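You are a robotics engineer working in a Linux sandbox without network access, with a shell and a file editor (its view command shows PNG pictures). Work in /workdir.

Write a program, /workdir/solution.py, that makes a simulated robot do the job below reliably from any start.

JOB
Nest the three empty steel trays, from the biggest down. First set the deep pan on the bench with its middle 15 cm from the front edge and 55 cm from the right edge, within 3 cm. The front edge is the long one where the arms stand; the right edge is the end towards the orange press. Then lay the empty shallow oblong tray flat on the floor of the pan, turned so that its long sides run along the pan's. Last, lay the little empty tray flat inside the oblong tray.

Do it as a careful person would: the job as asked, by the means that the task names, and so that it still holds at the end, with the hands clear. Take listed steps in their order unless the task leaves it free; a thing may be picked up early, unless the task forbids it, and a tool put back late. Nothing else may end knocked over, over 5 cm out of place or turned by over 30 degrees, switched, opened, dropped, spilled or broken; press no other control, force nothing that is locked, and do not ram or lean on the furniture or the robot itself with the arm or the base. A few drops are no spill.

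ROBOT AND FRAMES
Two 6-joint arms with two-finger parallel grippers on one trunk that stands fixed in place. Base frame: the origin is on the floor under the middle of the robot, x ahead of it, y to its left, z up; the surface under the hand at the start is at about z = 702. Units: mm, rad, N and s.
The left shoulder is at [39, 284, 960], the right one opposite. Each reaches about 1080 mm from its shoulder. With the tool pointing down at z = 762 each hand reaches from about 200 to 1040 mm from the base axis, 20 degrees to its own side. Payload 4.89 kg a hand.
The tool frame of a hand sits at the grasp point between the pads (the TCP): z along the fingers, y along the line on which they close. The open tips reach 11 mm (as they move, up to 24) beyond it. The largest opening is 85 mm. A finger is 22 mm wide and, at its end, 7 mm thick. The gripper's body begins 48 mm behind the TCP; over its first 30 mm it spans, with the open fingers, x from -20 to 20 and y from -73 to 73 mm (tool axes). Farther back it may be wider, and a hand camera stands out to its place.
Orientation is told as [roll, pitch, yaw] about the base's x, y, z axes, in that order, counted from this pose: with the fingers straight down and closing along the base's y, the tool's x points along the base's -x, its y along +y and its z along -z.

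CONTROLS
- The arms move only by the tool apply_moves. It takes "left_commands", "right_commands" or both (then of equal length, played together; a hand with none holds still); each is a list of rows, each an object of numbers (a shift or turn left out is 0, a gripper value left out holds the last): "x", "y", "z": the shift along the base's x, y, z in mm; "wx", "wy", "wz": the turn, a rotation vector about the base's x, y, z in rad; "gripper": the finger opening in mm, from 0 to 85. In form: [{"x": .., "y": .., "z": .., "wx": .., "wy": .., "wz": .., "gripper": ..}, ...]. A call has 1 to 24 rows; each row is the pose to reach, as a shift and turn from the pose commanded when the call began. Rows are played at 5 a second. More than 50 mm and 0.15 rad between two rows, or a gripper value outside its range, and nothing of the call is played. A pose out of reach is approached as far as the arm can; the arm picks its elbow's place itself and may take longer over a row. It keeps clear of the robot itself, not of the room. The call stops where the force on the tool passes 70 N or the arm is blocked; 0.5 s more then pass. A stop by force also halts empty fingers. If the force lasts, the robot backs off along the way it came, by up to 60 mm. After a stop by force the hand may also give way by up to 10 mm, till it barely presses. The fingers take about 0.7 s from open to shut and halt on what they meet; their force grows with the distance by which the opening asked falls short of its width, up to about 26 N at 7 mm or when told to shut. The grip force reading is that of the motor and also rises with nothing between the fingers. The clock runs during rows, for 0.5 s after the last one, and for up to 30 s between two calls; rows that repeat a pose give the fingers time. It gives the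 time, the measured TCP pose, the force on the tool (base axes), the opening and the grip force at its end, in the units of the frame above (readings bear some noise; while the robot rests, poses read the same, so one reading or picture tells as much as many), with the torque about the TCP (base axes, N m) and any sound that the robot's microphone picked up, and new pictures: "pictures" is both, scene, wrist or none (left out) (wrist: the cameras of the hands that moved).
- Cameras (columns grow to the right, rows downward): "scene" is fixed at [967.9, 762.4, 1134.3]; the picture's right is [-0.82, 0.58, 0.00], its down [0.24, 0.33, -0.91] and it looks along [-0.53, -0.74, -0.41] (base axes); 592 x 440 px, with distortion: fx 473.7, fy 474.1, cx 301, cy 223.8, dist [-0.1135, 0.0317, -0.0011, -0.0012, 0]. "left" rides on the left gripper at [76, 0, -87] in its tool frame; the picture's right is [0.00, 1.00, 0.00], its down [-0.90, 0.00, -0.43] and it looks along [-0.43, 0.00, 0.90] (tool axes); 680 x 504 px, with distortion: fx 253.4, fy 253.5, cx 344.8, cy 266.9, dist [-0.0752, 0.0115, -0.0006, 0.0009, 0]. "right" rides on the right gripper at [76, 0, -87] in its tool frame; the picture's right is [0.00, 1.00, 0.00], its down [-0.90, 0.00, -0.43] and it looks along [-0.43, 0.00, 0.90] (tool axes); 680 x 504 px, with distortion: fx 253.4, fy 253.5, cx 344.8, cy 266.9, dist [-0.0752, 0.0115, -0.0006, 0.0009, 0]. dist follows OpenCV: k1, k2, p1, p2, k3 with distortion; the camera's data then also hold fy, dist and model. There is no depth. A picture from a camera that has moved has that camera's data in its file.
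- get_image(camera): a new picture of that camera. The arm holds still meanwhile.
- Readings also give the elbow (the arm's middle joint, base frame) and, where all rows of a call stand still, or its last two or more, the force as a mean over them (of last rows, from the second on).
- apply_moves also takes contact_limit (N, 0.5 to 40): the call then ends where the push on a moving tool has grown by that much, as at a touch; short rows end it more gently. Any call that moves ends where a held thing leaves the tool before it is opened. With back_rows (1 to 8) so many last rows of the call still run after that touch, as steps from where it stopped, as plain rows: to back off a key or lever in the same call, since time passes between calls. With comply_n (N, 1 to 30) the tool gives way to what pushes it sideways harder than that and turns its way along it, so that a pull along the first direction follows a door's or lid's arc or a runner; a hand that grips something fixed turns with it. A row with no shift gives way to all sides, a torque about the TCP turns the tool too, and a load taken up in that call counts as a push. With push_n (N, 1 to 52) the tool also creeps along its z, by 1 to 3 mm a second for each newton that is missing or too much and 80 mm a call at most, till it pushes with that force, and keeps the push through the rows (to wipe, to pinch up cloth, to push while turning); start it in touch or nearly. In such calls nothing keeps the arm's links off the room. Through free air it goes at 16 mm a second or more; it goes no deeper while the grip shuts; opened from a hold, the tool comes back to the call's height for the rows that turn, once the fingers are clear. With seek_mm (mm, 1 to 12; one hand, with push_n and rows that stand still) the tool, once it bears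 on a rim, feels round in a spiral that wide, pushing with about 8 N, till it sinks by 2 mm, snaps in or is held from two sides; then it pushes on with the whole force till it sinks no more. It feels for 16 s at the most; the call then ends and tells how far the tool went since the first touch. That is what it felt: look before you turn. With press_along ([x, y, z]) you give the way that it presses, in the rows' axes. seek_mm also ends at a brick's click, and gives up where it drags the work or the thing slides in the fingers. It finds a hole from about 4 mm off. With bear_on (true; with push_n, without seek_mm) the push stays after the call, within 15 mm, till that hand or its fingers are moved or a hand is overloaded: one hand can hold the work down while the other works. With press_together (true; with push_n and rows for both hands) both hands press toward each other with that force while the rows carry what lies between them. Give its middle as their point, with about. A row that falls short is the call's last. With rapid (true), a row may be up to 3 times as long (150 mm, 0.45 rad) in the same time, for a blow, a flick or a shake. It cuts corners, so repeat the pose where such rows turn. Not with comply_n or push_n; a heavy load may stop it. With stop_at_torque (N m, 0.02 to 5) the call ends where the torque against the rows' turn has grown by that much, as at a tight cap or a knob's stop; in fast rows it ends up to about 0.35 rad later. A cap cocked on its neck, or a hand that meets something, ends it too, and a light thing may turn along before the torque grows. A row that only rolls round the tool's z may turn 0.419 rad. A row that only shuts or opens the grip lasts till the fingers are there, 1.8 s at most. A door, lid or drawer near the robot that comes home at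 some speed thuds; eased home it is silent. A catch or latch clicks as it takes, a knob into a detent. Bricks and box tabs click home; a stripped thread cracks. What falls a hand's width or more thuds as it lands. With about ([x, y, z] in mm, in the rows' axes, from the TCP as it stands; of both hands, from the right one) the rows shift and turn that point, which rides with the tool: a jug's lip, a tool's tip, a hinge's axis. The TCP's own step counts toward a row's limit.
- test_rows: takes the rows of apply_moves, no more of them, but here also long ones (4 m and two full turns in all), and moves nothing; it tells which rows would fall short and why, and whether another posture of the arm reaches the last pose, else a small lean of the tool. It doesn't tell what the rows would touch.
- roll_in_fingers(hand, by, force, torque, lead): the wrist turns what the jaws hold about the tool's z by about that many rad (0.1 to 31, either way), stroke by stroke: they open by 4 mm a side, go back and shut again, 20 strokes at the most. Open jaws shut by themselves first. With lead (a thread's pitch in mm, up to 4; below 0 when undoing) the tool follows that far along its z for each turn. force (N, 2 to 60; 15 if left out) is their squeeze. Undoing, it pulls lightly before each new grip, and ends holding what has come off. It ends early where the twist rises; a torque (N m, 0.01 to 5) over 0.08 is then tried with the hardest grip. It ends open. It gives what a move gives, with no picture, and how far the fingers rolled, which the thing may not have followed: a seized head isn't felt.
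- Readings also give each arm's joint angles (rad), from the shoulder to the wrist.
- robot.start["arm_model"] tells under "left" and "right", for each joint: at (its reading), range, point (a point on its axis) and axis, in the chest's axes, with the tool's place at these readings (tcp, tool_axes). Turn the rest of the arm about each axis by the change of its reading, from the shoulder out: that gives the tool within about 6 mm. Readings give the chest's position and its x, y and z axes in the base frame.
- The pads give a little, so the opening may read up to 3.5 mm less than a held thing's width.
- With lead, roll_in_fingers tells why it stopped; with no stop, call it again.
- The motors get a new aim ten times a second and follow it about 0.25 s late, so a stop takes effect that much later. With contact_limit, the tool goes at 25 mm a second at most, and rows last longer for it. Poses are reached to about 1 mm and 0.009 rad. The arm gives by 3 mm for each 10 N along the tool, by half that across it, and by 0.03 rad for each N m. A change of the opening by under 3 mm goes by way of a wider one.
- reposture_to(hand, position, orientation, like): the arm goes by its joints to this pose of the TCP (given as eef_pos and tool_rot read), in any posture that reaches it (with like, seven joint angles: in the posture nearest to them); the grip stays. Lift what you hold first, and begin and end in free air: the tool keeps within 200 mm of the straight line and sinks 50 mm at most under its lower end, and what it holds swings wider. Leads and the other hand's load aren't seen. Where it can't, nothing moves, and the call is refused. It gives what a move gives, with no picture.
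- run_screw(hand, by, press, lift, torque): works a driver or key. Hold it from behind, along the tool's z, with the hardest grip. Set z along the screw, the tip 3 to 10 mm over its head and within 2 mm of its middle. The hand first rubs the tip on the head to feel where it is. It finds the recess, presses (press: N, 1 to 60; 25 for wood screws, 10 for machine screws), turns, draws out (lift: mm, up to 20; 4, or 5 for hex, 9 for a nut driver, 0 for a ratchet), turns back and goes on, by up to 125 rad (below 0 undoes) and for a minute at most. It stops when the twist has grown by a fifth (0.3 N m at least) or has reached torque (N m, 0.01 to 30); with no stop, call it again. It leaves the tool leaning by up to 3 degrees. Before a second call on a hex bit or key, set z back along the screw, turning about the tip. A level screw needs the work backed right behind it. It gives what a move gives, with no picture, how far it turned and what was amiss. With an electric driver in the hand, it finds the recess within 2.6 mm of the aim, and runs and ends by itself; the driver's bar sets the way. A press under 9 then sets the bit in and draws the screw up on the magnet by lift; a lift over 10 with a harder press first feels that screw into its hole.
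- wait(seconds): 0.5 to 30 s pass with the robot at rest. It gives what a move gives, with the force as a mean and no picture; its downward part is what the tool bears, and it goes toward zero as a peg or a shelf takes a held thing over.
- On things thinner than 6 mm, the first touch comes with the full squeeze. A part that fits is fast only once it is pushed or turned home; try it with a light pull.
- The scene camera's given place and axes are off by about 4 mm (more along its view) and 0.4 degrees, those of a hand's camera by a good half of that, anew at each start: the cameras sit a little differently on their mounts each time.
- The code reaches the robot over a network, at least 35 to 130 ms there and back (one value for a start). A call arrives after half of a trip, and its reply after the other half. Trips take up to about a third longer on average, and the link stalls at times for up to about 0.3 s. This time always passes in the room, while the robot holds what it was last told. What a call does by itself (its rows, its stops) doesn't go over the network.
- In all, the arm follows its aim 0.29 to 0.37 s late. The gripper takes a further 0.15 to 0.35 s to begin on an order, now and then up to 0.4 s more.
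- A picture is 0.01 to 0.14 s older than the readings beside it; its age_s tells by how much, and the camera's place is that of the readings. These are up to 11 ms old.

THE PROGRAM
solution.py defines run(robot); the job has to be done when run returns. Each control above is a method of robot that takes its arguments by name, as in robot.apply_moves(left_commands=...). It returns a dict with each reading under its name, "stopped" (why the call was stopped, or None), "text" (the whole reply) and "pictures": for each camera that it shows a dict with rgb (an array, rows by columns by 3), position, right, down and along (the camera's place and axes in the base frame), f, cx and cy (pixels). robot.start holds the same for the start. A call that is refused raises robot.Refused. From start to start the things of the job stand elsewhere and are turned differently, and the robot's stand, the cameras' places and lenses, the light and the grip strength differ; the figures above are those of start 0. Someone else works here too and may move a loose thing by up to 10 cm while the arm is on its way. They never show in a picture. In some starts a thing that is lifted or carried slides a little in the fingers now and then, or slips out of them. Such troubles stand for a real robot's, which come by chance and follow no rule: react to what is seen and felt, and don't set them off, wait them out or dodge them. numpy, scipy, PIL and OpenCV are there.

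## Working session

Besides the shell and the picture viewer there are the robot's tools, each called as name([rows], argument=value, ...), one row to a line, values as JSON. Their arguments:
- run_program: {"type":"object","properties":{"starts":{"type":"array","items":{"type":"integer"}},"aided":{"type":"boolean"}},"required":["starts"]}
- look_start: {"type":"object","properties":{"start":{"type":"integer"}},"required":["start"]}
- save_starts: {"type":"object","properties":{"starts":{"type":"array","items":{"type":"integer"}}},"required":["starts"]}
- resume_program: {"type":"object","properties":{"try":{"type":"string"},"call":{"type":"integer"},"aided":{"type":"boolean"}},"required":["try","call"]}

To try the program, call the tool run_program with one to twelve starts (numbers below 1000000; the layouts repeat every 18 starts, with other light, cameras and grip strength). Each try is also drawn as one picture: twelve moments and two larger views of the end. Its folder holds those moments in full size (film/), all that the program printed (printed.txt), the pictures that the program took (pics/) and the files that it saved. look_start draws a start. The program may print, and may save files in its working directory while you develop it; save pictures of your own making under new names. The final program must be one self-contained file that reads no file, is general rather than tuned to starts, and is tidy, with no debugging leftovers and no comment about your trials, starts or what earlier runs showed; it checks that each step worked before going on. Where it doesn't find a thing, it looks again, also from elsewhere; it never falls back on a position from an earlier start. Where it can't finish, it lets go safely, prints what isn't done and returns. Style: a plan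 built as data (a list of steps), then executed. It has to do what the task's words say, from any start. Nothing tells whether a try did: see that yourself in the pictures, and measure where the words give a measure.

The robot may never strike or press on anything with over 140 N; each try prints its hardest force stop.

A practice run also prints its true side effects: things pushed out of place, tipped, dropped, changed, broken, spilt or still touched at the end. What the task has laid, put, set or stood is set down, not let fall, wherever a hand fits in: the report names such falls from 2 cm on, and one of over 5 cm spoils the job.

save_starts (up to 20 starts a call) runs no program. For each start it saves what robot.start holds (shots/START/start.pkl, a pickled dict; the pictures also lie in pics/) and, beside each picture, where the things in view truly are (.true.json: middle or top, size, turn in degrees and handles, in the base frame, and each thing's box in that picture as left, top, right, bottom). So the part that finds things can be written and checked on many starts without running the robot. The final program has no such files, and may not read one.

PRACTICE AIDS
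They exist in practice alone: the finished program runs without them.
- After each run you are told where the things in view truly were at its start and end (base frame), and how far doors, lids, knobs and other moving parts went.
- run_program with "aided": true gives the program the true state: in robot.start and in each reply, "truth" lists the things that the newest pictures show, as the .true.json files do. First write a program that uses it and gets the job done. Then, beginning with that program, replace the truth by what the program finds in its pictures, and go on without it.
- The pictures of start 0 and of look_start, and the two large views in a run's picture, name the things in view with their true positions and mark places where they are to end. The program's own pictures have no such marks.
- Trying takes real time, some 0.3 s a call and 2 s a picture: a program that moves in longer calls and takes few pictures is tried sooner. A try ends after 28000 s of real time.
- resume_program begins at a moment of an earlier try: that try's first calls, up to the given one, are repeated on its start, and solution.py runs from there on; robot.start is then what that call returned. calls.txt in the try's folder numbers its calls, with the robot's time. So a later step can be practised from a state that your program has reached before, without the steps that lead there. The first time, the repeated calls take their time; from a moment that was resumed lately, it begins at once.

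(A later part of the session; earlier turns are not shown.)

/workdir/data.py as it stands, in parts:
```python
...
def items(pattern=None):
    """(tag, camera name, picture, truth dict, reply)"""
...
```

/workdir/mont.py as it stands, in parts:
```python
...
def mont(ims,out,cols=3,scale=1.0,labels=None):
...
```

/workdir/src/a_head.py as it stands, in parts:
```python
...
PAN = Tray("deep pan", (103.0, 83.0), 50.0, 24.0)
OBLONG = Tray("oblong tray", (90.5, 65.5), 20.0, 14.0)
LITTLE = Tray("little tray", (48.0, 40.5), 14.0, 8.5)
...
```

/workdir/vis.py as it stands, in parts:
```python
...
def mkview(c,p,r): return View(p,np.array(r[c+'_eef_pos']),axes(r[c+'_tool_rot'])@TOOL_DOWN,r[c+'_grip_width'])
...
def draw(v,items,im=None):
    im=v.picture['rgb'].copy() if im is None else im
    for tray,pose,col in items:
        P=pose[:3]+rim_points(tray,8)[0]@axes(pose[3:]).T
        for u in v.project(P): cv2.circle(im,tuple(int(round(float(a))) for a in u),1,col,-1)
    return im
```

```bash
cd /workdir && wc -l runs/006_start5/log.txt && sed -n 100,400p runs/006_start5/log.txt | cut -c1-220
```

```text
380 runs/006_start5/log.txt
  46 t71.3 go_over<look_from l [593.4, -113.6, 846.8] [-0.004, 0.0, -0.005] Fz 0.0 w 9.9 
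  47 t73.2 go_over<look_from l [623.5, -172.7, 885.7] [0.002, -0.002, -0.003] Fz -0.3 w 85.2 
  pic 13
    > fit_flat locate deep pan 1.03[562.0 -171.1 752.9 r0.0 p0.0 y-0.8] 1.01[592.5 -170.5 749.8 r0.0 p0.0 y-0.6] 0.7s
  49 t74.9 go_over<look_from l [597.7, -170.0, 888.0] [0.001, -0.002, 0.007] Fz -0.3 w 85.2 
  pic 14
    > fit_flat locate deep pan 0.99[589.4 -171.2 750.8 r0.0 p0.0 y-0.9] 0.96[557.9 -171.5 754.8 r0.0 p0.0 y-0.9] 0.5s
  51 t76.5 go_over<look_from l [624.4, -169.9, 886.0] [-0.005, 0.004, -0.002] Fz -0.1 w 85.2 
  pic 15
    > fit_flat locate deep pan 1.04[562.2 -170.9 753.0 r0.0 p0.0 y-0.9] 1.02[592.6 -170.5 750.5 r0.0 p0.0 y-0.6] 0.8s
  53 t78.7 go_over<look_from l [631.7, -96.4, 898.2] [0.002, 0.0, -0.002] Fz 0.2 w 85.2 
  pic 16
  55 t80.7 go_over<look_from l [573.4, -246.9, 898.7] [0.005, 0.0, -0.002] Fz 0.4 w 85.2 
  pic 17
    > fit_askew locate deep pan 0.98[590.1 -170.1 749.5 r-0.3 p2.0 y-0.8] 5.5s
    > weakest_side locate deep pan 0.83 0.0s
    > refine locate deep pan 0.94[592.0 -170.0 750.2 r0.0 p0.0 y-0.7] 0.2s
    > fit_flat lies_in oblong tray 1.46[591.1 -177.2 724.4 r0.0 p0.0 y-0.6] 1.25[580.9 -177.1 725.1 r0.0 p0.0 y-0.8] 0.4s
    > weakest_side lies_in oblong tray 1.37 0.0s
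    > fit_flat lies_in little tray 0.76[540.8 -194.7 722.5 r0.0 p0.0 y89.1] 0.76[541.6 -159.6 725.6 r0.0 p0.0 y89.4] 0.4s
    > weakest_side lies_in little tray 0.04 0.0s
## Step: lay the little tray flat in the oblong tray
  57 t91.2 go_over<rest l [642.1, 331.2, 1018.1] [-0.005, -0.002, 0.005] Fz -0.3 w 85.2 
  58 t93.2 go_over<look_from r [533.7, -536.5, 888.3] [0.002, -0.002, 0.0] Fz -0.9 w 85.0 
  pic 18
    > fit_flat locate little tray 1.42[494.1 -536.3 715.0 r0.0 p0.0 y64.7] 1.04[488.5 -533.6 715.6 r0.0 p0.0 y65.6] 0.6s
    > weakest_side locate little tray 1.30 0.0s
    > rank_grips pick_up 36 [Grip(axis=1, sign=-1, flip=-1, offset=0.0, opening=24)] 0.1s
   test every row is in reach
  61 t96.7 pick_up<<module> r [529.3, -556.0, 756.1] [-0.005, 0.005, 1.129] Fz -0.4 w 24.3 
  pic 19
    > refine confirm little tray 0.99[495.3 -535.1 713.3 r0.0 p0.0 y65.1] 0.1s
    > fit_flat confirm little tray 0.99[495.3 -535.1 713.2 r0.0 p0.0 y65.0] 0.72[490.9 -544.5 713.2 r0.0 p0.0 y64.4] 0.5s
  63 t98.3 settle<pick_up r [530.8, -551.9, 757.7] [0.0, -0.002, 1.136] Fz -0.4 w 24.3 
  64 t99.3 settle<pick_up r [531.7, -551.8, 758.7] [0.0, -0.003, 1.134] Fz -0.1 w 24.3 
  65 t101.2 pick_up<<module> r [532.4, -550.9, 732.2] [-0.002, 0.003, 1.135] Fz -0.2 w 24.3 
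  66 t102.6 set_opening<pick_up r [532.3, -550.8, 732.2] [-0.002, 0.003, 1.135] Fz -0.5 w 3.0 
      TRUE seal tray [495.0, -534.0, 709.0] y 65 tilt 0 [702.0, 716.0]
  67 t103.9 carry<lift r [533.6, -550.7, 765.0] [-0.004, 0.005, 1.135] Fz 0.0 w 0.0 
      TRUE seal tray [498.0, -535.0, 709.0] y 65 tilt 0 [702.0, 716.0]
## Setback: the little tray slipped out of the fingers
  68 t104.7 go_over<rest r [533.8, -551.2, 765.2] [0.0, 0.003, 1.135] Fz -0.9 w 0.0 stopped in row 1 (right hand): the held thing left the tool; the commanded 
## Setback: the right arm stopped in row 1 (right hand): the held thing left the tool; the commanded pose is now the measured one
  69 t106.1 go_over<rest r [534.4, -551.4, 846.4] [-0.004, 0.003, 1.135] Fz 0.1 w 0.0 
  70 t109.6 go_over<rest r [642.4, -428.0, 1020.6] [0.002, 0.0, 0.0] Fz -0.1 w 85.4 
  71 t113.0 go_over<look_from l [629.3, -166.5, 882.7] [0.005, 0.002, -0.002] Fz 0.4 w 85.2 
  pic 20
    > fit_flat locate deep pan 1.03[592.5 -171.1 752.2 r0.0 p0.0 y-0.6] 0.67[590.8 -149.8 755.1 r0.0 p0.0 y-0.5] 0.6s
    > weakest_side locate deep pan 0.79 0.0s
    > fit_flat lies_in oblong tray 1.45[591.1 -177.3 724.5 r0.0 p0.0 y-0.5] 1.26[581.2 -177.3 724.7 r0.0 p0.0 y-0.5] 0.4s
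    > weakest_side lies_in oblong tray 1.32 0.0s
    > fit_flat lies_in little tray 0.76[541.5 -159.1 723.7 r0.0 p0.0 y89.9] 0.74[540.5 -195.1 721.9 r0.0 p0.0 y88.7] 0.4s
    > weakest_side lies_in little tray -0.00 0.0s
## Step: lay the little tray flat in the oblong tray
  73 t117.9 go_over<rest l [647.1, 326.1, 1024.5] [-0.005, -0.002, 0.005] Fz 0.0 w 85.2 
  74 t120.8 go_over<look_from r [531.5, -534.7, 888.5] [0.0, 0.002, 0.0] Fz 0.2 w 85.4 
  pic 21
    > fit_flat locate little tray 1.42[498.6 -537.3 714.8 r0.0 p0.0 y64.7] 1.00[495.6 -543.8 714.9 r0.0 p0.0 y64.9] 0.4s
    > weakest_side locate little tray 1.27 0.0s
    > rank_grips pick_up 36 [Grip(axis=1, sign=-1, flip=-1, offset=0.0, opening=24)] 0.1s
   test every row is in reach
  77 t124.0 pick_up<<module> r [538.5, -553.7, 753.9] [0.002, -0.005, 1.131] Fz -0.2 w 24.0 
  pic 22
    > refine confirm little tray 0.93[499.2 -535.7 714.0 r0.0 p0.0 y66.5] 0.1s
    > fit_flat confirm little tray 0.92[499.3 -535.7 714.1 r0.0 p0.0 y66.4] 0.71[505.3 -547.1 717.8 r0.0 p0.0 y-24.5] 0.5s
  79 t125.8 settle<pick_up r [536.7, -552.2, 759.2] [-0.002, 0.005, 1.159] Fz 0.3 w 24.0 
  80 t126.8 settle<pick_up r [535.7, -552.0, 759.0] [-0.002, 0.005, 1.162] Fz 0.1 w 24.0 
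  81 t128.6 pick_up<<module> r [535.9, -552.2, 731.6] [0.0, -0.003, 1.162] Fz 0.2 w 24.0 
  82 t130.2 set_opening<pick_up r [535.8, -552.1, 731.4] [0.0, -0.003, 1.162] Fz 1.2 w 2.7 
      TRUE seal tray [498.0, -536.0, 709.0] y 67 tilt 0 [702.0, 716.0]
  83 t131.6 carry<lift r [534.7, -551.6, 766.6] [0.0, -0.003, 1.162] Fz 0.8 w 0.0 
      TRUE seal tray [502.0, -538.0, 709.0] y 67 tilt 0 [702.0, 716.0]
## Setback: the little tray slipped out of the fingers
  84 t132.5 go_over<rest r [534.6, -551.7, 767.8] [0.002, -0.005, 1.162] Fz 0.0 w 0.0 stopped in row 2 (right hand): the held thing left the tool; the commanded 
## Setback: the right arm stopped in row 2 (right hand): the held thing left the tool; the commanded pose is now the measured one
  85 t133.7 go_over<rest r [536.3, -551.5, 848.5] [-0.002, -0.003, 1.162] Fz 0.5 w 0.0 
  86 t137.2 go_over<rest r [645.3, -429.3, 1017.6] [0.0, -0.004, 0.004] Fz 1.4 w 85.2 
  87 t140.6 go_over<look_from l [627.6, -174.7, 886.9] [0.005, 0.002, -0.004] Fz -0.1 w 85.2 
  pic 23
    > fit_flat locate deep pan 1.04[562.6 -171.1 753.3 r0.0 p0.0 y-0.9] 1.03[592.5 -171.4 752.8 r0.0 p0.0 y-0.7] 0.5s
  89 t142.2 go_over<look_from l [598.3, -169.3, 886.7] [-0.005, 0.002, 0.005] Fz -0.1 w 85.2 
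  pic 24
    > fit_flat locate deep pan 0.99[589.6 -170.6 750.1 r0.0 p0.0 y-0.8] 0.98[558.4 -170.9 753.9 r0.0 p0.0 y-1.1] 0.7s
  91 t144.1 go_over<look_from l [625.4, -169.0, 886.0] [0.004, 0.0, -0.004] Fz 0.1 w 85.2 
  pic 25
    > fit_flat locate deep pan 1.04[562.3 -171.1 753.2 r0.0 p0.0 y-0.9] 1.02[592.6 -171.2 752.5 r0.0 p0.0 y-0.5] 0.6s
  93 t146.0 go_over<look_from l [631.7, -93.3, 897.3] [-0.002, -0.003, 0.002] Fz -0.3 w 85.2 
  pic 26
  95 t147.9 go_over<look_from l [572.0, -251.5, 896.1] [0.003, -0.003, 0.002] Fz -0.1 w 85.2 
  pic 27
    > fit_askew locate deep pan 0.98[590.1 -171.1 749.2 r-1.2 p1.7 y-0.7] 6.1s
    > weakest_side locate deep pan 0.85 0.0s
    > refine locate deep pan 0.93[591.7 -170.3 750.3 r0.0 p0.0 y-0.6] 0.2s
    > fit_flat lies_in oblong tray 1.45[590.9 -177.4 724.5 r0.0 p0.0 y-0.5] 1.25[580.9 -177.3 724.7 r0.0 p0.0 y-0.5] 0.5s
    > weakest_side lies_in oblong tray 1.32 0.0s
    > fit_flat lies_in little tray 0.75[541.6 -159.6 725.2 r0.0 p0.0 y89.6] 0.74[541.3 -194.3 724.8 r0.0 p0.0 y-89.7] 0.5s
    > weakest_side lies_in little tray -0.02 0.0s
## Step: lay the little tray flat in the oblong tray
  97 t159.1 go_over<rest l [641.8, 333.4, 1021.5] [-0.007, 0.004, 0.0] Fz 0.3 w 85.2 
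  98 t161.4 go_over<look_from r [527.6, -536.4, 889.1] [0.005, 0.004, -0.004] Fz -0.2 w 85.2 
  pic 28
    > fit_flat locate little tray 1.25[501.8 -540.0 714.9 r0.0 p0.0 y66.4] 1.06[495.7 -537.4 715.2 r0.0 p0.0 y65.5] 0.6s
    > weakest_side locate little tray 0.85 0.0s
    > rank_grips pick_up 36 [Grip(axis=1, sign=-1, flip=-1, offset=0.0, opening=24)] 0.1s
   test every row is in reach
  101 t164.9 pick_up<<module> r [543.3, -556.2, 755.7] [-0.002, -0.006, 1.159] Fz 0.3 w 24.1 
  pic 29
    > refine confirm little tray 0.92[503.7 -538.7 714.0 r0.0 p0.0 y68.2] 0.1s
    > fit_flat confirm little tray 0.92[503.8 -538.9 714.1 r0.0 p0.0 y68.1] 0.75[499.4 -549.4 713.9 r0.0 p0.0 y68.3] 0.5s
  103 t166.6 settle<pick_up r [541.2, -554.2, 758.9] [0.002, 0.006, 1.187] Fz 0.1 w 24.1 
  104 t168.4 pick_up<<module> r [538.8, -553.0, 731.1] [-0.004, 0.003, 1.195] Fz -0.2 w 24.1 
  105 t170.0 set_opening<pick_up r [538.8, -553.0, 731.1] [-0.004, 0.003, 1.195] Fz 0.3 w 3.0 
      TRUE seal tray [500.0, -538.0, 709.0] y 68 tilt 0 [702.0, 716.0]
  106 t171.4 carry<lift r [539.6, -554.1, 764.9] [-0.005, 0.001, 1.195] Fz -1.3 w 3.0 
      TRUE seal tray [501.0, -540.0, 742.0] y 69 tilt 0 [735.0, 750.0]
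  107 t174.2 carry<lay_inside r [591.2, -377.9, 763.5] [0.002, -0.005, -0.011] Fz -1.1 w 3.0 
      TRUE seal tray [591.0, -337.0, 741.0] y -1 tilt 1 [734.0, 749.0]
  pic 30
    > refine <genexpr> little tray 0.80[591.5 -338.5 743.1 r1.7 p0.1 y-0.7] 0.1s
    > refine <genexpr> little tray 0.78[590.8 -338.9 744.7 r-0.0 p0.2 y-0.9] 0.1s
    > refine <genexpr> little tray 0.75[592.8 -331.1 741.1 r-8.4 p-2.8 y-2.5] 0.1s
## Setback: the little tray has slid in the fingers
  109 t175.8 carry<set_on_bench r [588.4, -422.6, 766.6] [0.002, 0.003, -0.002] Fz -2.0 w 3.0 
      TRUE seal tray [588.0, -381.0, 744.0] y 0 tilt 0 [737.0, 751.0]
  110 t176.9 set_down<set_on_bench r [588.8, -420.9, 758.3] [0.002, 0.003, -0.002] Fz -0.7 w 3.0 
      TRUE seal tray [588.0, -380.0, 736.0] y 0 tilt 0 [729.0, 743.0]
  111 t179.7 set_down<set_on_bench r [588.6, -422.6, 731.4] [0.004, 0.003, -0.002] Fz -0.2 w 3.0 
      TRUE seal tray [588.0, -382.0, 709.0] y 0 tilt 0 [702.0, 716.0]
  112 t181.4 set_opening<set_down r [588.6, -422.6, 731.3] [0.004, 0.003, -0.002] Fz -0.7 w 10.1 
  113 t183.2 set_down<set_on_bench r [588.0, -422.6, 791.5] [0.004, 0.002, -0.002] Fz 0.8 w 10.1 
  114 t184.5 go_over<rest r [587.9, -423.6, 845.8] [0.004, 0.003, -0.002] Fz 0.4 w 10.1 
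  115 t186.3 go_over<rest r [644.9, -427.1, 1020.8] [0.002, -0.002, -0.002] Fz 0.5 w 84.8 
  116 t190.8 go_over<look_from l [629.5, -171.5, 885.4] [0.005, 0.0, 0.001] Fz 0.1 w 85.2 
  pic 31
    > fit_flat locate deep pan 1.01[592.2 -170.5 750.6 r0.0 p0.0 y-0.7] 0.83[581.5 -171.0 753.1 r0.0 p0.0 y-0.7] 0.5s
    > weakest_side locate deep pan 0.79 0.0s
    > fit_flat lies_in oblong tray 1.44[591.2 -177.3 724.5 r0.0 p0.0 y-0.5] 1.25[581.5 -177.2 724.7 r0.0 p0.0 y-0.8] 0.4s
    > weakest_side lies_in oblong tray 1.31 0.0s
    > fit_flat lies_in little tray 0.76[542.1 -159.7 726.0 r0.0 p0.0 y89.7] 0.75[541.6 -194.2 724.5 r0.0 p0.0 y88.7] 0.4s
    > weakest_side lies_in little tray 0.01 0.0s
## Step: lay the little tray flat in the oblong tray
  118 t195.6 go_over<rest l [643.6, 331.8, 1021.8] [-0.004, -0.003, 0.0] Fz 0.1 w 85.2 
  119 t197.2 go_over<look_from r [623.2, -383.5, 886.0] [-0.007, 0.0, -0.002] Fz -0.8 w 84.8 
  pic 32
    > fit_flat locate little tray 1.42[588.5 -383.8 715.4 r0.0 p0.0 y-0.3] 0.88[582.3 -383.1 713.9 r0.0 p0.0 y-3.4] 0.6s
    > weakest_side locate little tray 1.35 0.0s
    > rank_grips pick_up 36 [Grip(axis=1, sign=-1, flip=-1, offset=0.0, opening=24)] 0.1s
   test every row is in reach
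  122 t200.3 pick_up<<module> r [587.7, -422.8, 758.5] [-0.002, 0.004, -0.002] Fz -0.4 w 23.8 
      TRUE seal tray [518.0, -351.0, 709.0] y 0 tilt 0 [702.0, 716.0]
  pic 33
    > refine confirm little tray 0.14[586.8 -381.2 716.5 r0.0 p0.0 y-1.2] 0.1s
    > fit_flat confirm little tray 1.28[519.6 -353.6 713.1 r0.0 p0.0 y-0.4] 0.91[519.7 -362.6 711.8 r0.0 p0.0 y-0.2] 0.5s
## Setback: the little tray has been moved
  124 t202.4 go_over<rest r [589.4, -423.3, 847.2] [-0.004, 0.004, -0.002] Fz -0.8 w 23.7 
  125 t204.2 go_over<rest r [644.0, -431.7, 1018.5] [0.004, 0.0, -0.002] Fz 1.0 w 84.9 
  126 t207.8 go_over<look_from l [631.2, -171.3, 889.6] [0.007, 0.002, 0.002] Fz 0.1 w 85.2 
  pic 34
    > fit_flat locate deep pan 1.05[592.1 -170.6 750.5 r0.0 p0.0 y-0.6] 0.81[587.4 -188.8 746.1 r0.0 p0.0 y89.5] 0.8s
    > weakest_side locate deep pan 0.91 0.0s
    > fit_flat lies_in oblong tray 1.44[591.0 -177.4 724.4 r0.0 p0.0 y-0.6] 1.24[581.3 -177.3 725.1 r0.0 p0.0 y-0.6] 0.6s
    > weakest_side lies_in oblong tray 1.33 0.0s
    > fit_flat lies_in little tray 0.77[541.5 -194.2 724.7 r0.0 p0.0 y89.0] 0.76[542.2 -160.1 726.4 r0.0 p0.0 y89.4] 0.5s
    > weakest_side lies_in little tray 0.06 0.0s
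## Step: lay the little tray flat in the oblong tray
  128 t214.1 go_over<rest l [642.6, 328.3, 1016.6] [-0.005, -0.001, -0.002] Fz 0.0 w 85.2 
  129 t215.9 go_over<look_from r [554.9, -355.6, 890.3] [0.004, -0.002, -0.002] Fz 0.9 w 84.9 
  pic 35
    > fit_flat locate little tray 1.43[518.5 -353.6 716.1 r0.0 p0.0 y-0.3] 0.89[518.5 -360.6 715.9 r0.0 p0.0 y-0.3] 0.6s
    > weakest_side locate little tray 1.37 0.0s
    > rank_grips pick_up 36 [Grip(axis=1, sign=-1, flip=-1, offset=0.0, opening=24)] 0.1s
   test every row is in reach
  132 t219.0 pick_up<<module> r [520.3, -393.0, 755.5] [-0.002, 0.002, -0.002] Fz -0.2 w 24.2 
  pic 36
    > refine confirm little tray 1.03[518.1 -353.3 712.8 r0.0 p0.0 y-0.4] 0.1s
    > fit_flat confirm little tray 1.04[509.8 -353.1 712.1 r0.0 p0.0 y-0.3] 1.03[518.1 -353.3 712.7 r0.0 p0.0 y-0.3] 0.5s
  134 t220.8 settle<pick_up r [517.9, -393.4, 757.6] [0.0, 0.001, -0.01] Fz 0.3 w 24.2 
  135 t222.6 pick_up<<module> r [517.9, -394.4, 732.6] [-0.002, -0.005, -0.002] Fz 0.3 w 24.2 
  136 t224.2 set_opening<pick_up r [517.9, -394.4, 732.6] [-0.002, -0.005, -0.002] Fz -0.8 w 2.6 
      TRUE seal tray [518.0, -353.0, 709.0] y 0 tilt 0 [702.0, 716.0]
  137 t225.5 carry<lift r [514.6, -393.8, 764.4] [-0.003, -0.005, -0.002] Fz -0.9 w 2.6 
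      TRUE seal tray [515.0, -353.0, 740.0] y 0 tilt 1 [733.0, 748.0]
  138 t226.9 carry<lay_inside r [592.2, -377.0, 762.6] [0.005, 0.002, -0.01] Fz -0.5 w 2.6 
      TRUE seal tray [593.0, -336.0, 739.0] y -1 tilt 0 [731.0, 746.0]
  pic 37
    > refine <genexpr> little tray 0.79[593.6 -337.5 740.3 r2.0 p0.6 y-0.7] 0.1s
    > refine <genexpr> little tray 0.78[593.4 -337.5 741.4 r0.1 p0.3 y-0.8] 0.1s
    > refine <genexpr> little tray 0.74[594.6 -330.7 739.3 r-9.0 p-2.2 y-2.6] 0.1s
## Setback: the little tray has slid in the fingers
  140 t229.5 carry<set_on_bench r [590.0, -420.4, 764.4] [-0.003, 0.002, -0.002] Fz -1.5 w 2.6 
      TRUE seal tray [590.0, -380.0, 740.0] y 0 tilt 1 [732.0, 748.0]
  141 t230.5 set_down<set_on_bench r [589.9, -420.5, 761.7] [-0.003, 0.004, -0.002] Fz -1.3 w 2.6 
      TRUE seal tray [590.0, -380.0, 738.0] y 0 tilt 1 [730.0, 746.0]
  142 t233.7 set_down<set_on_bench r [589.9, -421.6, 732.9] [-0.002, 0.0, -0.002] Fz -0.4 w 2.6 stopped in row 11 (right hand): the force on the tool changed by as much as
      TRUE seal tray [590.0, -381.0, 709.0] y 0 tilt 0 [702.0, 716.0]
  143 t235.1 set_down<set_on_bench r [589.6, -420.8, 732.8] [-0.004, -0.003, -0.001] Fz -0.1 w 2.6 stopped in row 2 (right hand): the force on the tool changed by as much as 
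      TRUE seal tray [590.0, -380.0, 709.0] y 0 tilt 0 [702.0, 716.0]
  144 t236.7 set_opening<set_down r [589.6, -420.8, 732.8] [-0.004, -0.002, -0.001] Fz -0.9 w 10.0 
  145 t238.5 set_down<set_on_bench r [588.4, -421.5, 791.2] [-0.004, -0.003, -0.001] Fz 0.2 w 10.0 
  146 t239.7 go_over<rest r [587.8, -421.2, 846.3] [-0.004, -0.002, -0.001] Fz 1.1 w 10.0 
  147 t241.5 go_over<rest r [645.4, -428.6, 1021.9] [-0.002, 0.003, -0.004] Fz 0.3 w 85.1 
  148 t244.8 go_over<look_from l [626.5, -172.0, 887.0] [0.005, 0.002, 0.0] Fz -0.4 w 85.2 
  pic 38
    > fit_flat locate deep pan 1.03[562.9 -171.4 752.9 r0.0 p0.0 y-0.8] 1.01[592.7 -171.5 752.4 r0.0 p0.0 y-0.6] 0.7s
  150 t246.8 go_over<look_from l [599.0, -171.9, 889.0] [-0.007, -0.002, 0.0] Fz 0.6 w 85.2 
  pic 39
    > fit_flat locate deep pan 0.99[589.2 -170.9 750.3 r0.0 p0.0 y-0.8] 0.97[557.7 -171.5 755.0 r0.0 p0.0 y-0.7] 0.5s
  152 t248.3 go_over<look_from l [623.4, -170.6, 886.0] [0.002, -0.002, 0.0] Fz -0.4 w 85.2 
  pic 40
    > fit_flat locate deep pan 1.03[562.0 -171.2 753.1 r0.0 p0.0 y-0.9] 1.02[592.4 -170.9 750.6 r0.0 p0.0 y-0.6] 0.6s
  154 t250.2 go_over<look_from l [632.8, -96.1, 897.0] [-0.002, -0.002, 0.0] Fz -0.1 w 85.2 
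  pic 41
  156 t252.1 go_over<look_from l [567.7, -244.3, 896.7] [0.002, -0.004, 0.0] Fz 0.1 w 85.2 
  pic 42
    > fit_askew locate deep pan 1.00[590.5 -170.2 749.7 r-0.3 p-1.5 y-0.7] 6.7s
    > weakest_side locate deep pan 0.87 0.0s
    > refine locate deep pan 0.96[591.9 -170.4 750.0 r0.0 p0.0 y-0.5] 0.2s
    > fit_flat lies_in oblong tray 1.46[591.1 -177.6 724.7 r0.0 p0.0 y-0.6] 1.25[581.0 -177.5 724.8 r0.0 p0.0 y-0.6] 0.4s
    > weakest_side lies_in oblong tray 1.37 0.0s
    > fit_flat lies_in little tray 0.76[542.0 -160.3 726.7 r0.0 p0.0 y89.7] 0.75[540.9 -194.9 723.4 r0.0 p0.0 y-89.7] 0.3s
    > weakest_side lies_in little tray 0.01 0.0s
## Step: lay the little tray flat in the oblong tray
  158 t263.6 go_over<rest l [650.5, 329.9, 1019.9] [0.0, 0.005, 0.0] Fz 0.3 w 85.2 
  159 t265.2 go_over<look_from r [627.1, -384.5, 884.0] [0.005, -0.004, -0.004] Fz -0.1 w 85.1 
  pic 43
    > fit_flat locate little tray 1.43[590.2 -382.1 715.2 r0.0 p0.0 y-0.4] 1.16[584.2 -382.0 714.4 r0.0 p0.0 y-0.4] 0.6s
    > weakest_side locate little tray 1.36 0.0s
    > rank_grips pick_up 36 [Grip(axis=1, sign=-1, flip=-1, offset=0.0, opening=24)] 0.1s
   test every row is in reach
  162 t267.6 pick_up<<module> r [591.7, -422.8, 759.9] [-0.002, 0.002, -0.003] Fz 0.1 w 23.8 
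  pic 44
    > refine confirm little tray 1.00[590.1 -381.6 712.5 r0.0 p0.0 y0.3] 0.1s
    > fit_flat confirm little tray 1.00[590.0 -381.7 712.8 r0.0 p0.0 y0.2] 0.63[598.0 -381.6 712.3 r0.0 p0.0 y3.0] 0.6s
  164 t269.4 settle<pick_up r [590.0, -421.3, 757.9] [-0.004, 0.0, 0.005] Fz 0.3 w 23.8 
  165 t271.2 pick_up<<module> r [588.0, -420.8, 731.4] [0.007, 0.0, 0.005] Fz 0.1 w 23.8 
  166 t272.8 set_opening<pick_up r [587.9, -420.7, 731.4] [0.007, 0.0, 0.005] Fz 0.5 w 2.8 
      TRUE seal tray [590.0, -380.0, 709.0] y 0 tilt 0 [702.0, 716.0]
  167 t274.1 carry<lift r [587.9, -420.9, 765.9] [0.005, 0.0, 0.005] Fz -1.4 w 2.8 
      TRUE seal tray [590.0, -380.0, 743.0] y 0 tilt 0 [736.0, 750.0]
  168 t275.4 carry<lay_inside r [592.7, -377.1, 765.4] [0.002, 0.002, -0.01] Fz -0.6 w 2.8 
      TRUE seal tray [595.0, -336.0, 743.0] y -1 tilt 0 [735.0, 750.0]
  pic 45
    > refine <genexpr> little tray 0.78[595.4 -337.4 745.2 r0.3 p-0.1 y-0.9] 0.2s
    > refine <genexpr> little tray 0.78[595.4 -337.4 745.3 r-0.1 p-0.2 y-0.9] 0.2s
    > refine <genexpr> little tray 0.74[596.8 -330.4 742.3 r-8.1 p-2.4 y-2.6] 0.2s
  170 t277.5 carry<lay_inside r [591.2, -376.9, 808.4] [0.002, 0.002, -0.01] Fz -1.3 w 2.8 
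      TRUE seal tray [593.0, -336.0, 781.0] y -1 tilt 2 [772.0, 790.0]
  171 t279.7 carry<lay_inside r [589.9, -211.1, 804.7] [0.0, 0.002, -0.005] Fz -0.9 w 2.8 
      TRUE seal tray [592.0, -170.0, 777.0] y 0 tilt 2 [768.0, 786.0]
  pic 46
    > refine <genexpr> little tray 0.79[592.6 -171.2 778.2 r0.3 p0.7 y-0.7] 0.1s
    > refine <genexpr> little tray 0.79[593.1 -170.9 777.4 r0.7 p0.3 y-0.5] 0.1s
    > refine <genexpr> little tray 0.75[592.7 -167.5 779.5 r-8.1 p-1.0 y-1.8] 0.1s
    > refine see_pan deep pan 0.78[596.8 -174.7 748.0 r0.0 p0.0 y-0.5] 0.1s
  173 t281.3 carry<lay_inside r [593.7, -214.7, 805.7] [-0.004, -0.004, -0.002] Fz -0.8 w 3.1 
      TRUE seal tray [596.0, -174.0, 778.0] y 0 tilt 2 [769.0, 787.0]
  pic 47
    > refine <genexpr> little tray 0.80[596.5 -175.0 778.8 r0.1 p0.1 y-0.5] 0.1s
    > refine <genexpr> little tray 0.75[597.4 -170.5 776.0 r-4.3 p-0.3 y-1.2] 0.1s
    > refine <genexpr> little tray 0.55[599.1 -176.2 770.1 r-8.9 p-0.5 y-1.8] 0.1s
    > refine see_pan deep pan 0.77[599.1 -174.7 747.9 r0.0 p0.0 y-0.5] 0.1s
  175 t284.1 set_down<lay_inside r [593.3, -213.6, 773.6] [-0.004, -0.007, -0.001] Fz -0.9 w 3.1 
      TRUE seal tray [596.0, -173.0, 746.0] y 0 tilt 2 [737.0, 755.0]
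  176 t287.4 set_down<lay_inside r [593.6, -214.9, 742.8] [-0.002, -0.007, -0.001] Fz 1.2 w 2.8 stopped in row 12 (right hand): the force on the tool changed by as much as
      TRUE seal tray [596.0, -174.0, 717.0] y 0 tilt 0 [710.0, 724.0]
  177 t288.7 set_down<lay_inside r [594.3, -214.1, 742.9] [-0.002, -0.005, -0.003] Fz 1.0 w 2.8 stopped in row 3 (right hand): the force on the tool changed by as much as 
      TRUE seal tray [596.0, -173.0, 717.0] y 0 tilt 0 [710.0, 724.0]
  178 t290.4 set_opening<set_down r [593.4, -214.0, 743.0] [0.002, 0.004, -0.004] Fz 0.5 w 9.9 
  179 t292.0 set_down<lay_inside r [592.8, -214.9, 790.7] [-0.007, 0.002, -0.004] Fz 0.7 w 9.9 
  180 t293.2 go_over<rest r [592.2, -214.7, 847.0] [-0.007, 0.002, -0.004] Fz 0.0 w 9.9 
  181 t295.5 go_over<rest r [643.0, -428.1, 1019.5] [0.002, -0.002, -0.003] Fz 0.5 w 85.2 
  182 t299.1 go_over<look_from l [632.1, -175.8, 887.9] [0.005, 0.005, 0.0] Fz -0.5 w 85.2 
  pic 48
    > fit_flat locate deep pan 1.04[592.0 -170.6 750.8 r0.0 p0.0 y-0.6] 0.70[592.1 -153.8 750.5 r0.0 p0.0 y-0.4] 0.6s
    > weakest_side locate deep pan 0.88 0.0s
    > fit_flat lies_in oblong tray 1.46[591.2 -177.5 724.7 r0.0 p0.0 y-0.5] 1.24[581.5 -177.3 725.1 r0.0 p0.0 y-0.7] 0.5s
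    > weakest_side lies_in oblong tray 1.37 0.0s
    > fit_flat lies_in little tray 1.31[592.9 -171.8 725.7 r0.0 p0.0 y-0.4] 0.91[593.0 -164.5 725.9 r0.0 p0.0 y-1.1] 0.4s
    > weakest_side lies_in little tray 1.11 0.0s
  184 t304.3 go_over<rest l [645.6, 329.1, 1020.1] [-0.005, -0.005, -0.002] Fz 1.2 w 85.2 
## Done: the three trays are nested at the pan's place.
```

```bash
cd /workdir && sed -n 1,99p runs/006_start5/log.txt | cut -c1-200 | grep -v "go_over"; cat data.py vis.py mont.py; ls runs/006_start5 | head -70 | tr '\n' ' '
```

```text
      TRUE wash pan [516.0, 126.0, 727.0] y 0 tilt 0 [702.0, 752.0]
      TRUE bolt tray [606.0, 356.0, 712.0] y -2 tilt 0 [702.0, 722.0]
      TRUE seal tray [494.0, -534.0, 709.0] y 65 tilt 0 [702.0, 716.0]
  pic 1
    > bench_corner find_bench (array([ 437.1, -722.1,  702. ]), np.float64(-0.004999999999999838)) 0.4s
  pic 2
    > fit_flat note_others little tray 1.07[494.9 -535.6 717.3 r0.0 p0.0 y64.7] 0.43[741.4 -661.4 715.6 r0.0 p0.0 y-83.0] 0.8s
  pic 3
    > fit_flat note_others deep pan 0.87[512.9 127.4 748.9 r0.0 p0.0 y-0.2] 0.69[597.7 315.0 750.2 r0.0 p0.0 y87.7] 1.7s
    > fit_flat note_others oblong tray 1.25[602.9 358.2 722.9 r0.0 p0.0 y-2.0] 0.81[602.6 348.9 721.3 r0.0 p0.0 y-2.3] 1.5s
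  pic 4
    > fit_flat locate deep pan 1.21[512.5 127.7 751.9 r0.0 p0.0 y-0.0] 0.90[486.3 127.9 751.1 r0.0 p0.0 y-0.1] 0.6s
    > weakest_side locate deep pan 1.02 0.0s
    > fit_flat lies_in oblong tray 0.82[510.9 133.0 727.7 r0.0 p0.0 y-0.7] 0.78[511.1 142.8 727.3 r0.0 p0.0 y-0.1] 0.5s
    > weakest_side lies_in oblong tray 0.16 0.0s
## Step: set the deep pan at its place on the bench
  pic 5
    > fit_flat locate deep pan 1.22[512.6 127.7 752.0 r0.0 p0.0 y0.0] 0.91[486.2 128.1 751.2 r0.0 p0.0 y-0.2] 0.7s
    > weakest_side locate deep pan 1.06 0.0s
    > rank_grips pick_up 12 [Grip(axis=1, sign=1, flip=1, offset=0.0, opening=24)] 0.0s
   test every row is in reach
  10 t14.4 pick_up<<module> l [512.8, 208.3, 795.6] [-0.001, 0.003, 0.0] Fz 0.2 w 24.2 
  pic 6
    > refine confirm deep pan 1.00[513.0 127.6 750.9 r0.0 p0.0 y-0.4] 0.1s
    > fit_flat confirm deep pan 1.00[512.5 127.7 751.1 r0.0 p0.0 y-0.4] 0.90[524.0 127.5 750.7 r0.0 p0.0 y-0.4] 0.5s
  12 t16.1 settle<pick_up l [513.6, 211.8, 793.3] [0.002, -0.005, -0.007] Fz 0.8 w 24.2 
  13 t17.1 settle<pick_up l [514.0, 210.4, 793.7] [0.002, -0.004, -0.007] Fz -0.1 w 24.2 
  14 t19.6 pick_up<<module> l [514.1, 211.1, 750.7] [-0.002, 0.003, -0.007] Fz -0.3 w 24.2 
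  15 t21.1 set_opening<pick_up l [514.2, 211.1, 750.7] [-0.004, 0.003, -0.004] Fz -0.1 w 2.7 
      TRUE wash pan [516.0, 127.0, 727.0] y 0 tilt 0 [702.0, 752.0]
  16 t22.9 carry<lift l [513.6, 212.2, 787.3] [0.0, 0.002, -0.007] Fz -5.8 w 3.3 
      TRUE wash pan [515.0, 129.0, 762.0] y 0 tilt 1 [736.0, 789.0]
  17 t25.9 carry<set_on_bench l [591.1, -90.4, 785.2] [-0.002, 0.002, -0.007] Fz -6.3 w 3.3 
      TRUE wash pan [593.0, -174.0, 760.0] y 0 tilt 1 [734.0, 787.0]
  18 t27.3 set_down<set_on_bench l [590.6, -90.8, 776.0] [-0.002, 0.002, -0.007] Fz -5.0 w 3.3 
      TRUE wash pan [592.0, -174.0, 751.0] y 0 tilt 1 [724.0, 778.0]
  19 t29.9 set_down<set_on_bench l [591.7, -90.3, 752.1] [-0.007, 0.003, -0.007] Fz -5.3 w 3.3 
      TRUE wash pan [593.0, -174.0, 728.0] y 0 tilt 0 [702.0, 753.0]
  20 t31.5 set_opening<set_down l [591.7, -90.3, 752.1] [-0.007, 0.003, -0.007] Fz -0.2 w 10.2 
      TRUE wash pan [593.0, -174.0, 727.0] y 0 tilt 0 [702.0, 752.0]
  21 t33.1 set_down<set_on_bench l [591.6, -90.4, 791.0] [-0.007, 0.003, -0.007] Fz 0.3 w 10.2 
  pic 7
    > fit_flat locate deep pan 1.21[590.0 -172.4 752.4 r0.0 p0.0 y-0.7] 1.05[562.0 -172.2 753.0 r0.0 p0.0 y-0.8] 0.7s
    > weakest_side locate deep pan 0.99 0.0s
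    > fit_flat lies_in oblong tray 0.83[588.1 -167.2 727.6 r0.0 p0.0 y-1.3] 0.66[588.6 -145.1 727.2 r0.0 p0.0 y-0.7] 0.5s
    > weakest_side lies_in oblong tray 0.14 0.0s
## Step: lay the oblong tray flat in the pan
  pic 8
    > fit_flat locate oblong tray 1.36[603.2 357.8 722.9 r0.0 p0.0 y-2.1] 1.05[593.1 358.0 721.1 r0.0 p0.0 y-2.1] 0.7s
    > weakest_side locate oblong tray 1.24 0.0s
    > rank_grips pick_up 12 [Grip(axis=1, sign=1, flip=1, offset=0.0, opening=24)] 0.0s
   test every row is in reach
  28 t44.4 pick_up<<module> l [604.3, 425.4, 763.0] [0.004, 0.002, -0.035] Fz 0.5 w 23.5 
  pic 9
    > refine confirm oblong tray 0.97[603.2 357.5 721.7 r0.0 p0.0 y-2.0] 0.1s
    > fit_flat confirm oblong tray 0.97[603.3 357.5 721.7 r0.0 p0.0 y-2.0] 0.79[610.4 357.1 721.5 r0.0 p0.0 y-2.3] 0.5s
  30 t46.1 settle<pick_up l [606.1, 423.1, 763.0] [0.004, 0.002, -0.035] Fz -0.1 w 23.5 
  31 t48.1 pick_up<<module> l [604.1, 421.3, 733.2] [0.004, 0.002, -0.035] Fz 0.3 w 23.5 
  32 t49.1 pick_up<<module> l [606.2, 422.9, 731.7] [-0.007, -0.005, -0.035] Fz 0.4 w 23.5 
  33 t50.7 set_opening<pick_up l [606.3, 422.9, 731.8] [-0.005, -0.007, -0.035] Fz -0.1 w 2.8 
      TRUE bolt tray [606.0, 357.0, 712.0] y -2 tilt 0 [702.0, 722.0]
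  34 t52.0 carry<lift l [607.1, 423.0, 765.4] [-0.004, -0.004, -0.035] Fz -3.3 w 2.8 
      TRUE bolt tray [606.0, 357.0, 745.0] y -2 tilt 1 [734.0, 756.0]
  35 t55.0 carry<lay_inside l [588.7, 105.6, 766.2] [0.0, 0.002, -0.015] Fz -2.4 w 3.3 
      TRUE bolt tray [589.0, 40.0, 745.0] y -1 tilt 1 [734.0, 757.0]
  pic 10
    > refine <genexpr> oblong tray 0.99[586.1 41.2 753.7 r0.2 p0.2 y-0.7] 0.1s
    > refine <genexpr> oblong tray 0.99[586.1 41.2 753.7 r0.2 p0.2 y-0.8] 0.1s
    > refine <genexpr> oblong tray 0.85[584.4 41.1 739.4 r5.9 p1.0 y-1.3] 0.1s
  37 t56.9 carry<lay_inside l [589.3, 107.0, 804.6] [0.0, 0.0, -0.015] Fz -3.1 w 3.3 
      TRUE bolt tray [590.0, 41.0, 784.0] y -1 tilt 1 [772.0, 796.0]
  38 t59.3 carry<lay_inside l [593.3, -117.5, 800.8] [0.0, 0.0, -0.015] Fz -3.9 w 3.3 
      TRUE bolt tray [594.0, -184.0, 780.0] y -1 tilt 1 [768.0, 792.0]
  pic 11
    > refine <genexpr> oblong tray 0.92[590.8 -182.1 787.8 r-0.4 p0.3 y-0.9] 0.1s
    > refine <genexpr> oblong tray 0.86[590.6 -188.1 785.9 r2.1 p0.5 y-1.5] 0.1s
    > refine <genexpr> oblong tray 0.85[588.9 -187.5 772.7 r8.3 p1.3 y-1.7] 0.1s
    > refine see_pan deep pan 0.57[590.1 -172.4 752.8 r0.0 p0.0 y-0.4] 0.1s
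  40 t60.9 carry<lay_inside l [591.9, -113.9, 801.9] [-0.004, 0.004, -0.007] Fz -3.7 w 3.3 
      TRUE bolt tray [593.0, -180.0, 781.0] y 0 tilt 1 [769.0, 793.0]
  pic 12
    > refine <genexpr> oblong tray 0.92[590.5 -178.5 788.5 r-0.7 p0.5 y-0.7] 0.1s
    > refine <genexpr> oblong tray 0.86[590.1 -184.3 785.7 r0.9 p0.6 y-0.9] 0.1s
    > refine <genexpr> oblong tray 0.85[588.6 -183.3 774.5 r8.6 p1.3 y-1.0] 0.1s
    > refine see_pan deep pan 0.54[589.6 -171.9 750.7 r0.0 p0.0 y-0.6] 0.1s
  42 t63.9 set_down<lay_inside l [591.3, -112.4, 764.3] [-0.004, 0.004, -0.007] Fz -3.6 w 3.3 
      TRUE bolt tray [593.0, -179.0, 744.0] y 0 tilt 1 [732.0, 756.0]
  43 t66.7 set_down<lay_inside l [592.9, -114.3, 736.3] [-0.007, -0.002, -0.005] Fz -1.8 w 2.8 
      TRUE bolt tray [594.0, -180.0, 717.0] y 0 tilt 0 [706.0, 727.0]
  44 t68.3 set_opening<set_down l [592.7, -114.5, 736.0] [-0.005, -0.002, -0.003] Fz 2.0 w 9.6 
      TRUE wash pan [593.0, -173.0, 727.0] y 0 tilt 0 [702.0, 752.0]
      TRUE bolt tray [594.0, -179.0, 716.0] y 0 tilt 0 [706.0, 726.0]
  45 t70.1 set_down<lay_inside l [593.8, -113.7, 790.0] [-0.005, 0.0, -0.005] Fz 0.2 w 9.9 
import pickle,glob,json,numpy as np
NAMES={'wash pan':'pan','bolt tray':'oblong','seal tray':'little'}
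def items(pattern=None):
    """(tag, camera name, picture, truth dict, reply)"""
    if pattern is None or pattern=='shots':
        for d in sorted(glob.glob('shots/*'),key=lambda s:int(s.split('/')[1])):
            st=pickle.load(open(d+'/start.pkl','rb')); T={}
            for c in('scene','left','right'):
                for t in json.load(open(f'{d}/pics/000_{c}.true.json'))['things']:
                    if t['name'] in NAMES and 'centre' in t: T[NAMES[t['name']]]=t
                    if t['name']=='bare front strip': T['strip']=t
            for c in('left','right'): yield d+c,c,st['pictures'][c],T,st
        if pattern: return
    for f in sorted(glob.glob(pattern or 'runs/*/r*.pkl')):
        if '/r000' in f: continue
        r=pickle.load(open(f,'rb')); T={}
        for t in r.get('truth',[]):
            if t['name'] in NAMES and 'centre' in t: T[NAMES[t['name']]]=t
            if t['name']=='bare front strip': T['strip']=t
        for c,p in r['pictures'].items():
            if c!='scene': yield f,c,p,T,r
exec(open('src/a_head.py').read()+open('src/b_vision.py').read())
from data import *; from mont import mont
TR={'pan':PAN,'oblong':OBLONG,'little':LITTLE}
def mkview(c,p,r): return View(p,np.array(r[c+'_eef_pos']),axes(r[c+'_tool_rot'])@TOOL_DOWN,r[c+'_grip_width'])
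def tpose(n,t): return np.array([*t['centre'][:2],t['foot_top_z'][1],0,0,half_turn(np.radians(t['yaw']))])
def draw(v,items,im=None):
    im=v.picture['rgb'].copy() if im is None else im
    for tray,pose,col in items:
        P=pose[:3]+rim_points(tray,8)[0]@axes(pose[3:]).T
        for u in v.project(P): cv2.circle(im,tuple(int(round(float(a))) for a in u),1,col,-1)
    return im
import numpy as np, cv2
def mont(ims,out,cols=3,scale=1.0,labels=None):
    ims=[cv2.resize(i,None,fx=scale,fy=scale,interpolation=cv2.INTER_AREA) if scale!=1 else i for i in ims]
    h=max(i.shape[0] for i in ims); w=max(i.shape[1] for i in ims)
    M=np.zeros((h*((len(ims)+cols-1)//cols),w*cols,3),np.uint8)
    for k,i in enumerate(ims):
        i=np.ascontiguousarray(i if i.ndim==3 else np.dstack([i]*3)).copy()
        if labels: cv2.putText(i,str(labels[k]),(4,14),0,0.45,(255,255,0),1)
        M[(k//cols)*h:(k//cols)*h+i.shape[0],(k%cols)*w:(k%cols)*w+i.shape[1]]=i
    cv2.imwrite(out,M[...,::-1])
calls.txt film film.png log.txt pics printed.txt r001_look_from-find_bench-<module>.pkl r002_look_from-note_others-<module>.pkl r003_look_from-note_others-<module>.pkl r004_look_from-look_at-locate.pkl r005_look_from-look_at-locate.pkl r006_pick_up-<module>-_run_code.pkl r007_look_from-look_at-locate.pkl r008_look_from-look_at-locate.pkl r009_pick_up-<module>-_run_code.pkl r010_look_at_held-lay_inside-<module>.pkl r011_look_at_held-lay_inside-<module>.pkl r012_look_at_held-lay_inside-<module>.pkl r013_look_from-look_at-locate.pkl r014_look_from-look_at-locate.pkl r015_look_from-look_at-locate.pkl r016_look_from-locate-find.pkl r017_look_from-locate-find.pkl r018_look_from-look_at-locate.pkl r019_pick_up-<module>-_run_code.pkl r020_look_from-look_at-locate.pkl r021_look_from-look_at-locate.pkl r022_pick_up-<module>-_run_code.pkl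 r023_look_from-look_at-locate.pkl r024_look_from-look_at-locate.pkl r025_look_from-look_at-locate.pkl r026_look_from-locate-find.pkl r027_look_from-locate-find.pkl r028_look_from-look_at-locate.pkl r029_pick_up-<module>-_run_code.pkl r030_look_at_held-lay_inside-<module>.pkl r031_look_from-look_at-locate.pkl r032_look_from-look_at-locate.pkl r033_pick_up-<module>-_run_code.pkl r034_look_from-look_at-locate.pkl r035_look_from-look_at-locate.pkl r036_pick_up-<module>-_run_code.pkl r037_look_at_held-lay_inside-<module>.pkl r038_look_from-look_at-locate.pkl r039_look_from-look_at-locate.pkl r040_look_from-look_at-locate.pkl r041_look_from-locate-find.pkl r042_look_from-locate-find.pkl r043_look_from-look_at-locate.pkl r044_pick_up-<module>-_run_code.pkl r045_look_at_held-lay_inside-<module>.pkl r046_look_at_held-lay_inside-<module>.pkl r047_look_at_held-lay_inside-<module>.pkl r048_look_from-look_at-locate.pkl solution.py 
```

```bash
cd /workdir && export OMP_NUM_THREADS=1 OPENBLAS_NUM_THREADS=1 && cat > u1.py <<'E'
from vis import *
R=np.radians
ims=[]
def get(n): return next(items(f'runs/006_start5/r{n:03d}*.pkl'))
f,c,p,T,r=get(13); v=mkview(c,p,r)
ims.append(draw(v,[(PAN,np.array([562,-171.1,752.9,0,0,R(-.8)]),(255,0,0)),(PAN,np.array([592.5,-170.5,749.8,0,0,R(-.6)]),(0,255,0))]))
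f,c,p,T,r=get(30); v=mkview(c,p,r)
ims.append(draw(v,[(LITTLE,np.array([591.5,-338.5,743.1,R(1.7),0,R(-.7)]),(255,0,0)),(LITTLE,np.array([591,-337,748.5,0,0,R(-.7)]),(0,255,0))]))
f,c,p,T,r=get(46); v=mkview(c,p,r)
ims.append(draw(v,[(LITTLE,np.array([592.6,-171.2,778.2,0,0,R(-.7)]),(255,0,0)),(PAN,np.array([596.8,-174.7,748,0,0,R(-.5)]),(0,255,255))]))
f,c,p,T,r=get(11); v=mkview(c,p,r)
ims.append(draw(v,[(OBLONG,np.array([590.8,-182.1,787.8,0,0,R(-.9)]),(255,0,0)),(PAN,np.array([590.1,-172.4,752.8,0,0,R(-.4)]),(0,255,255))]))
mont(ims,'m.png',2)
E
python3 u1.py
```

```text
(no output)
```

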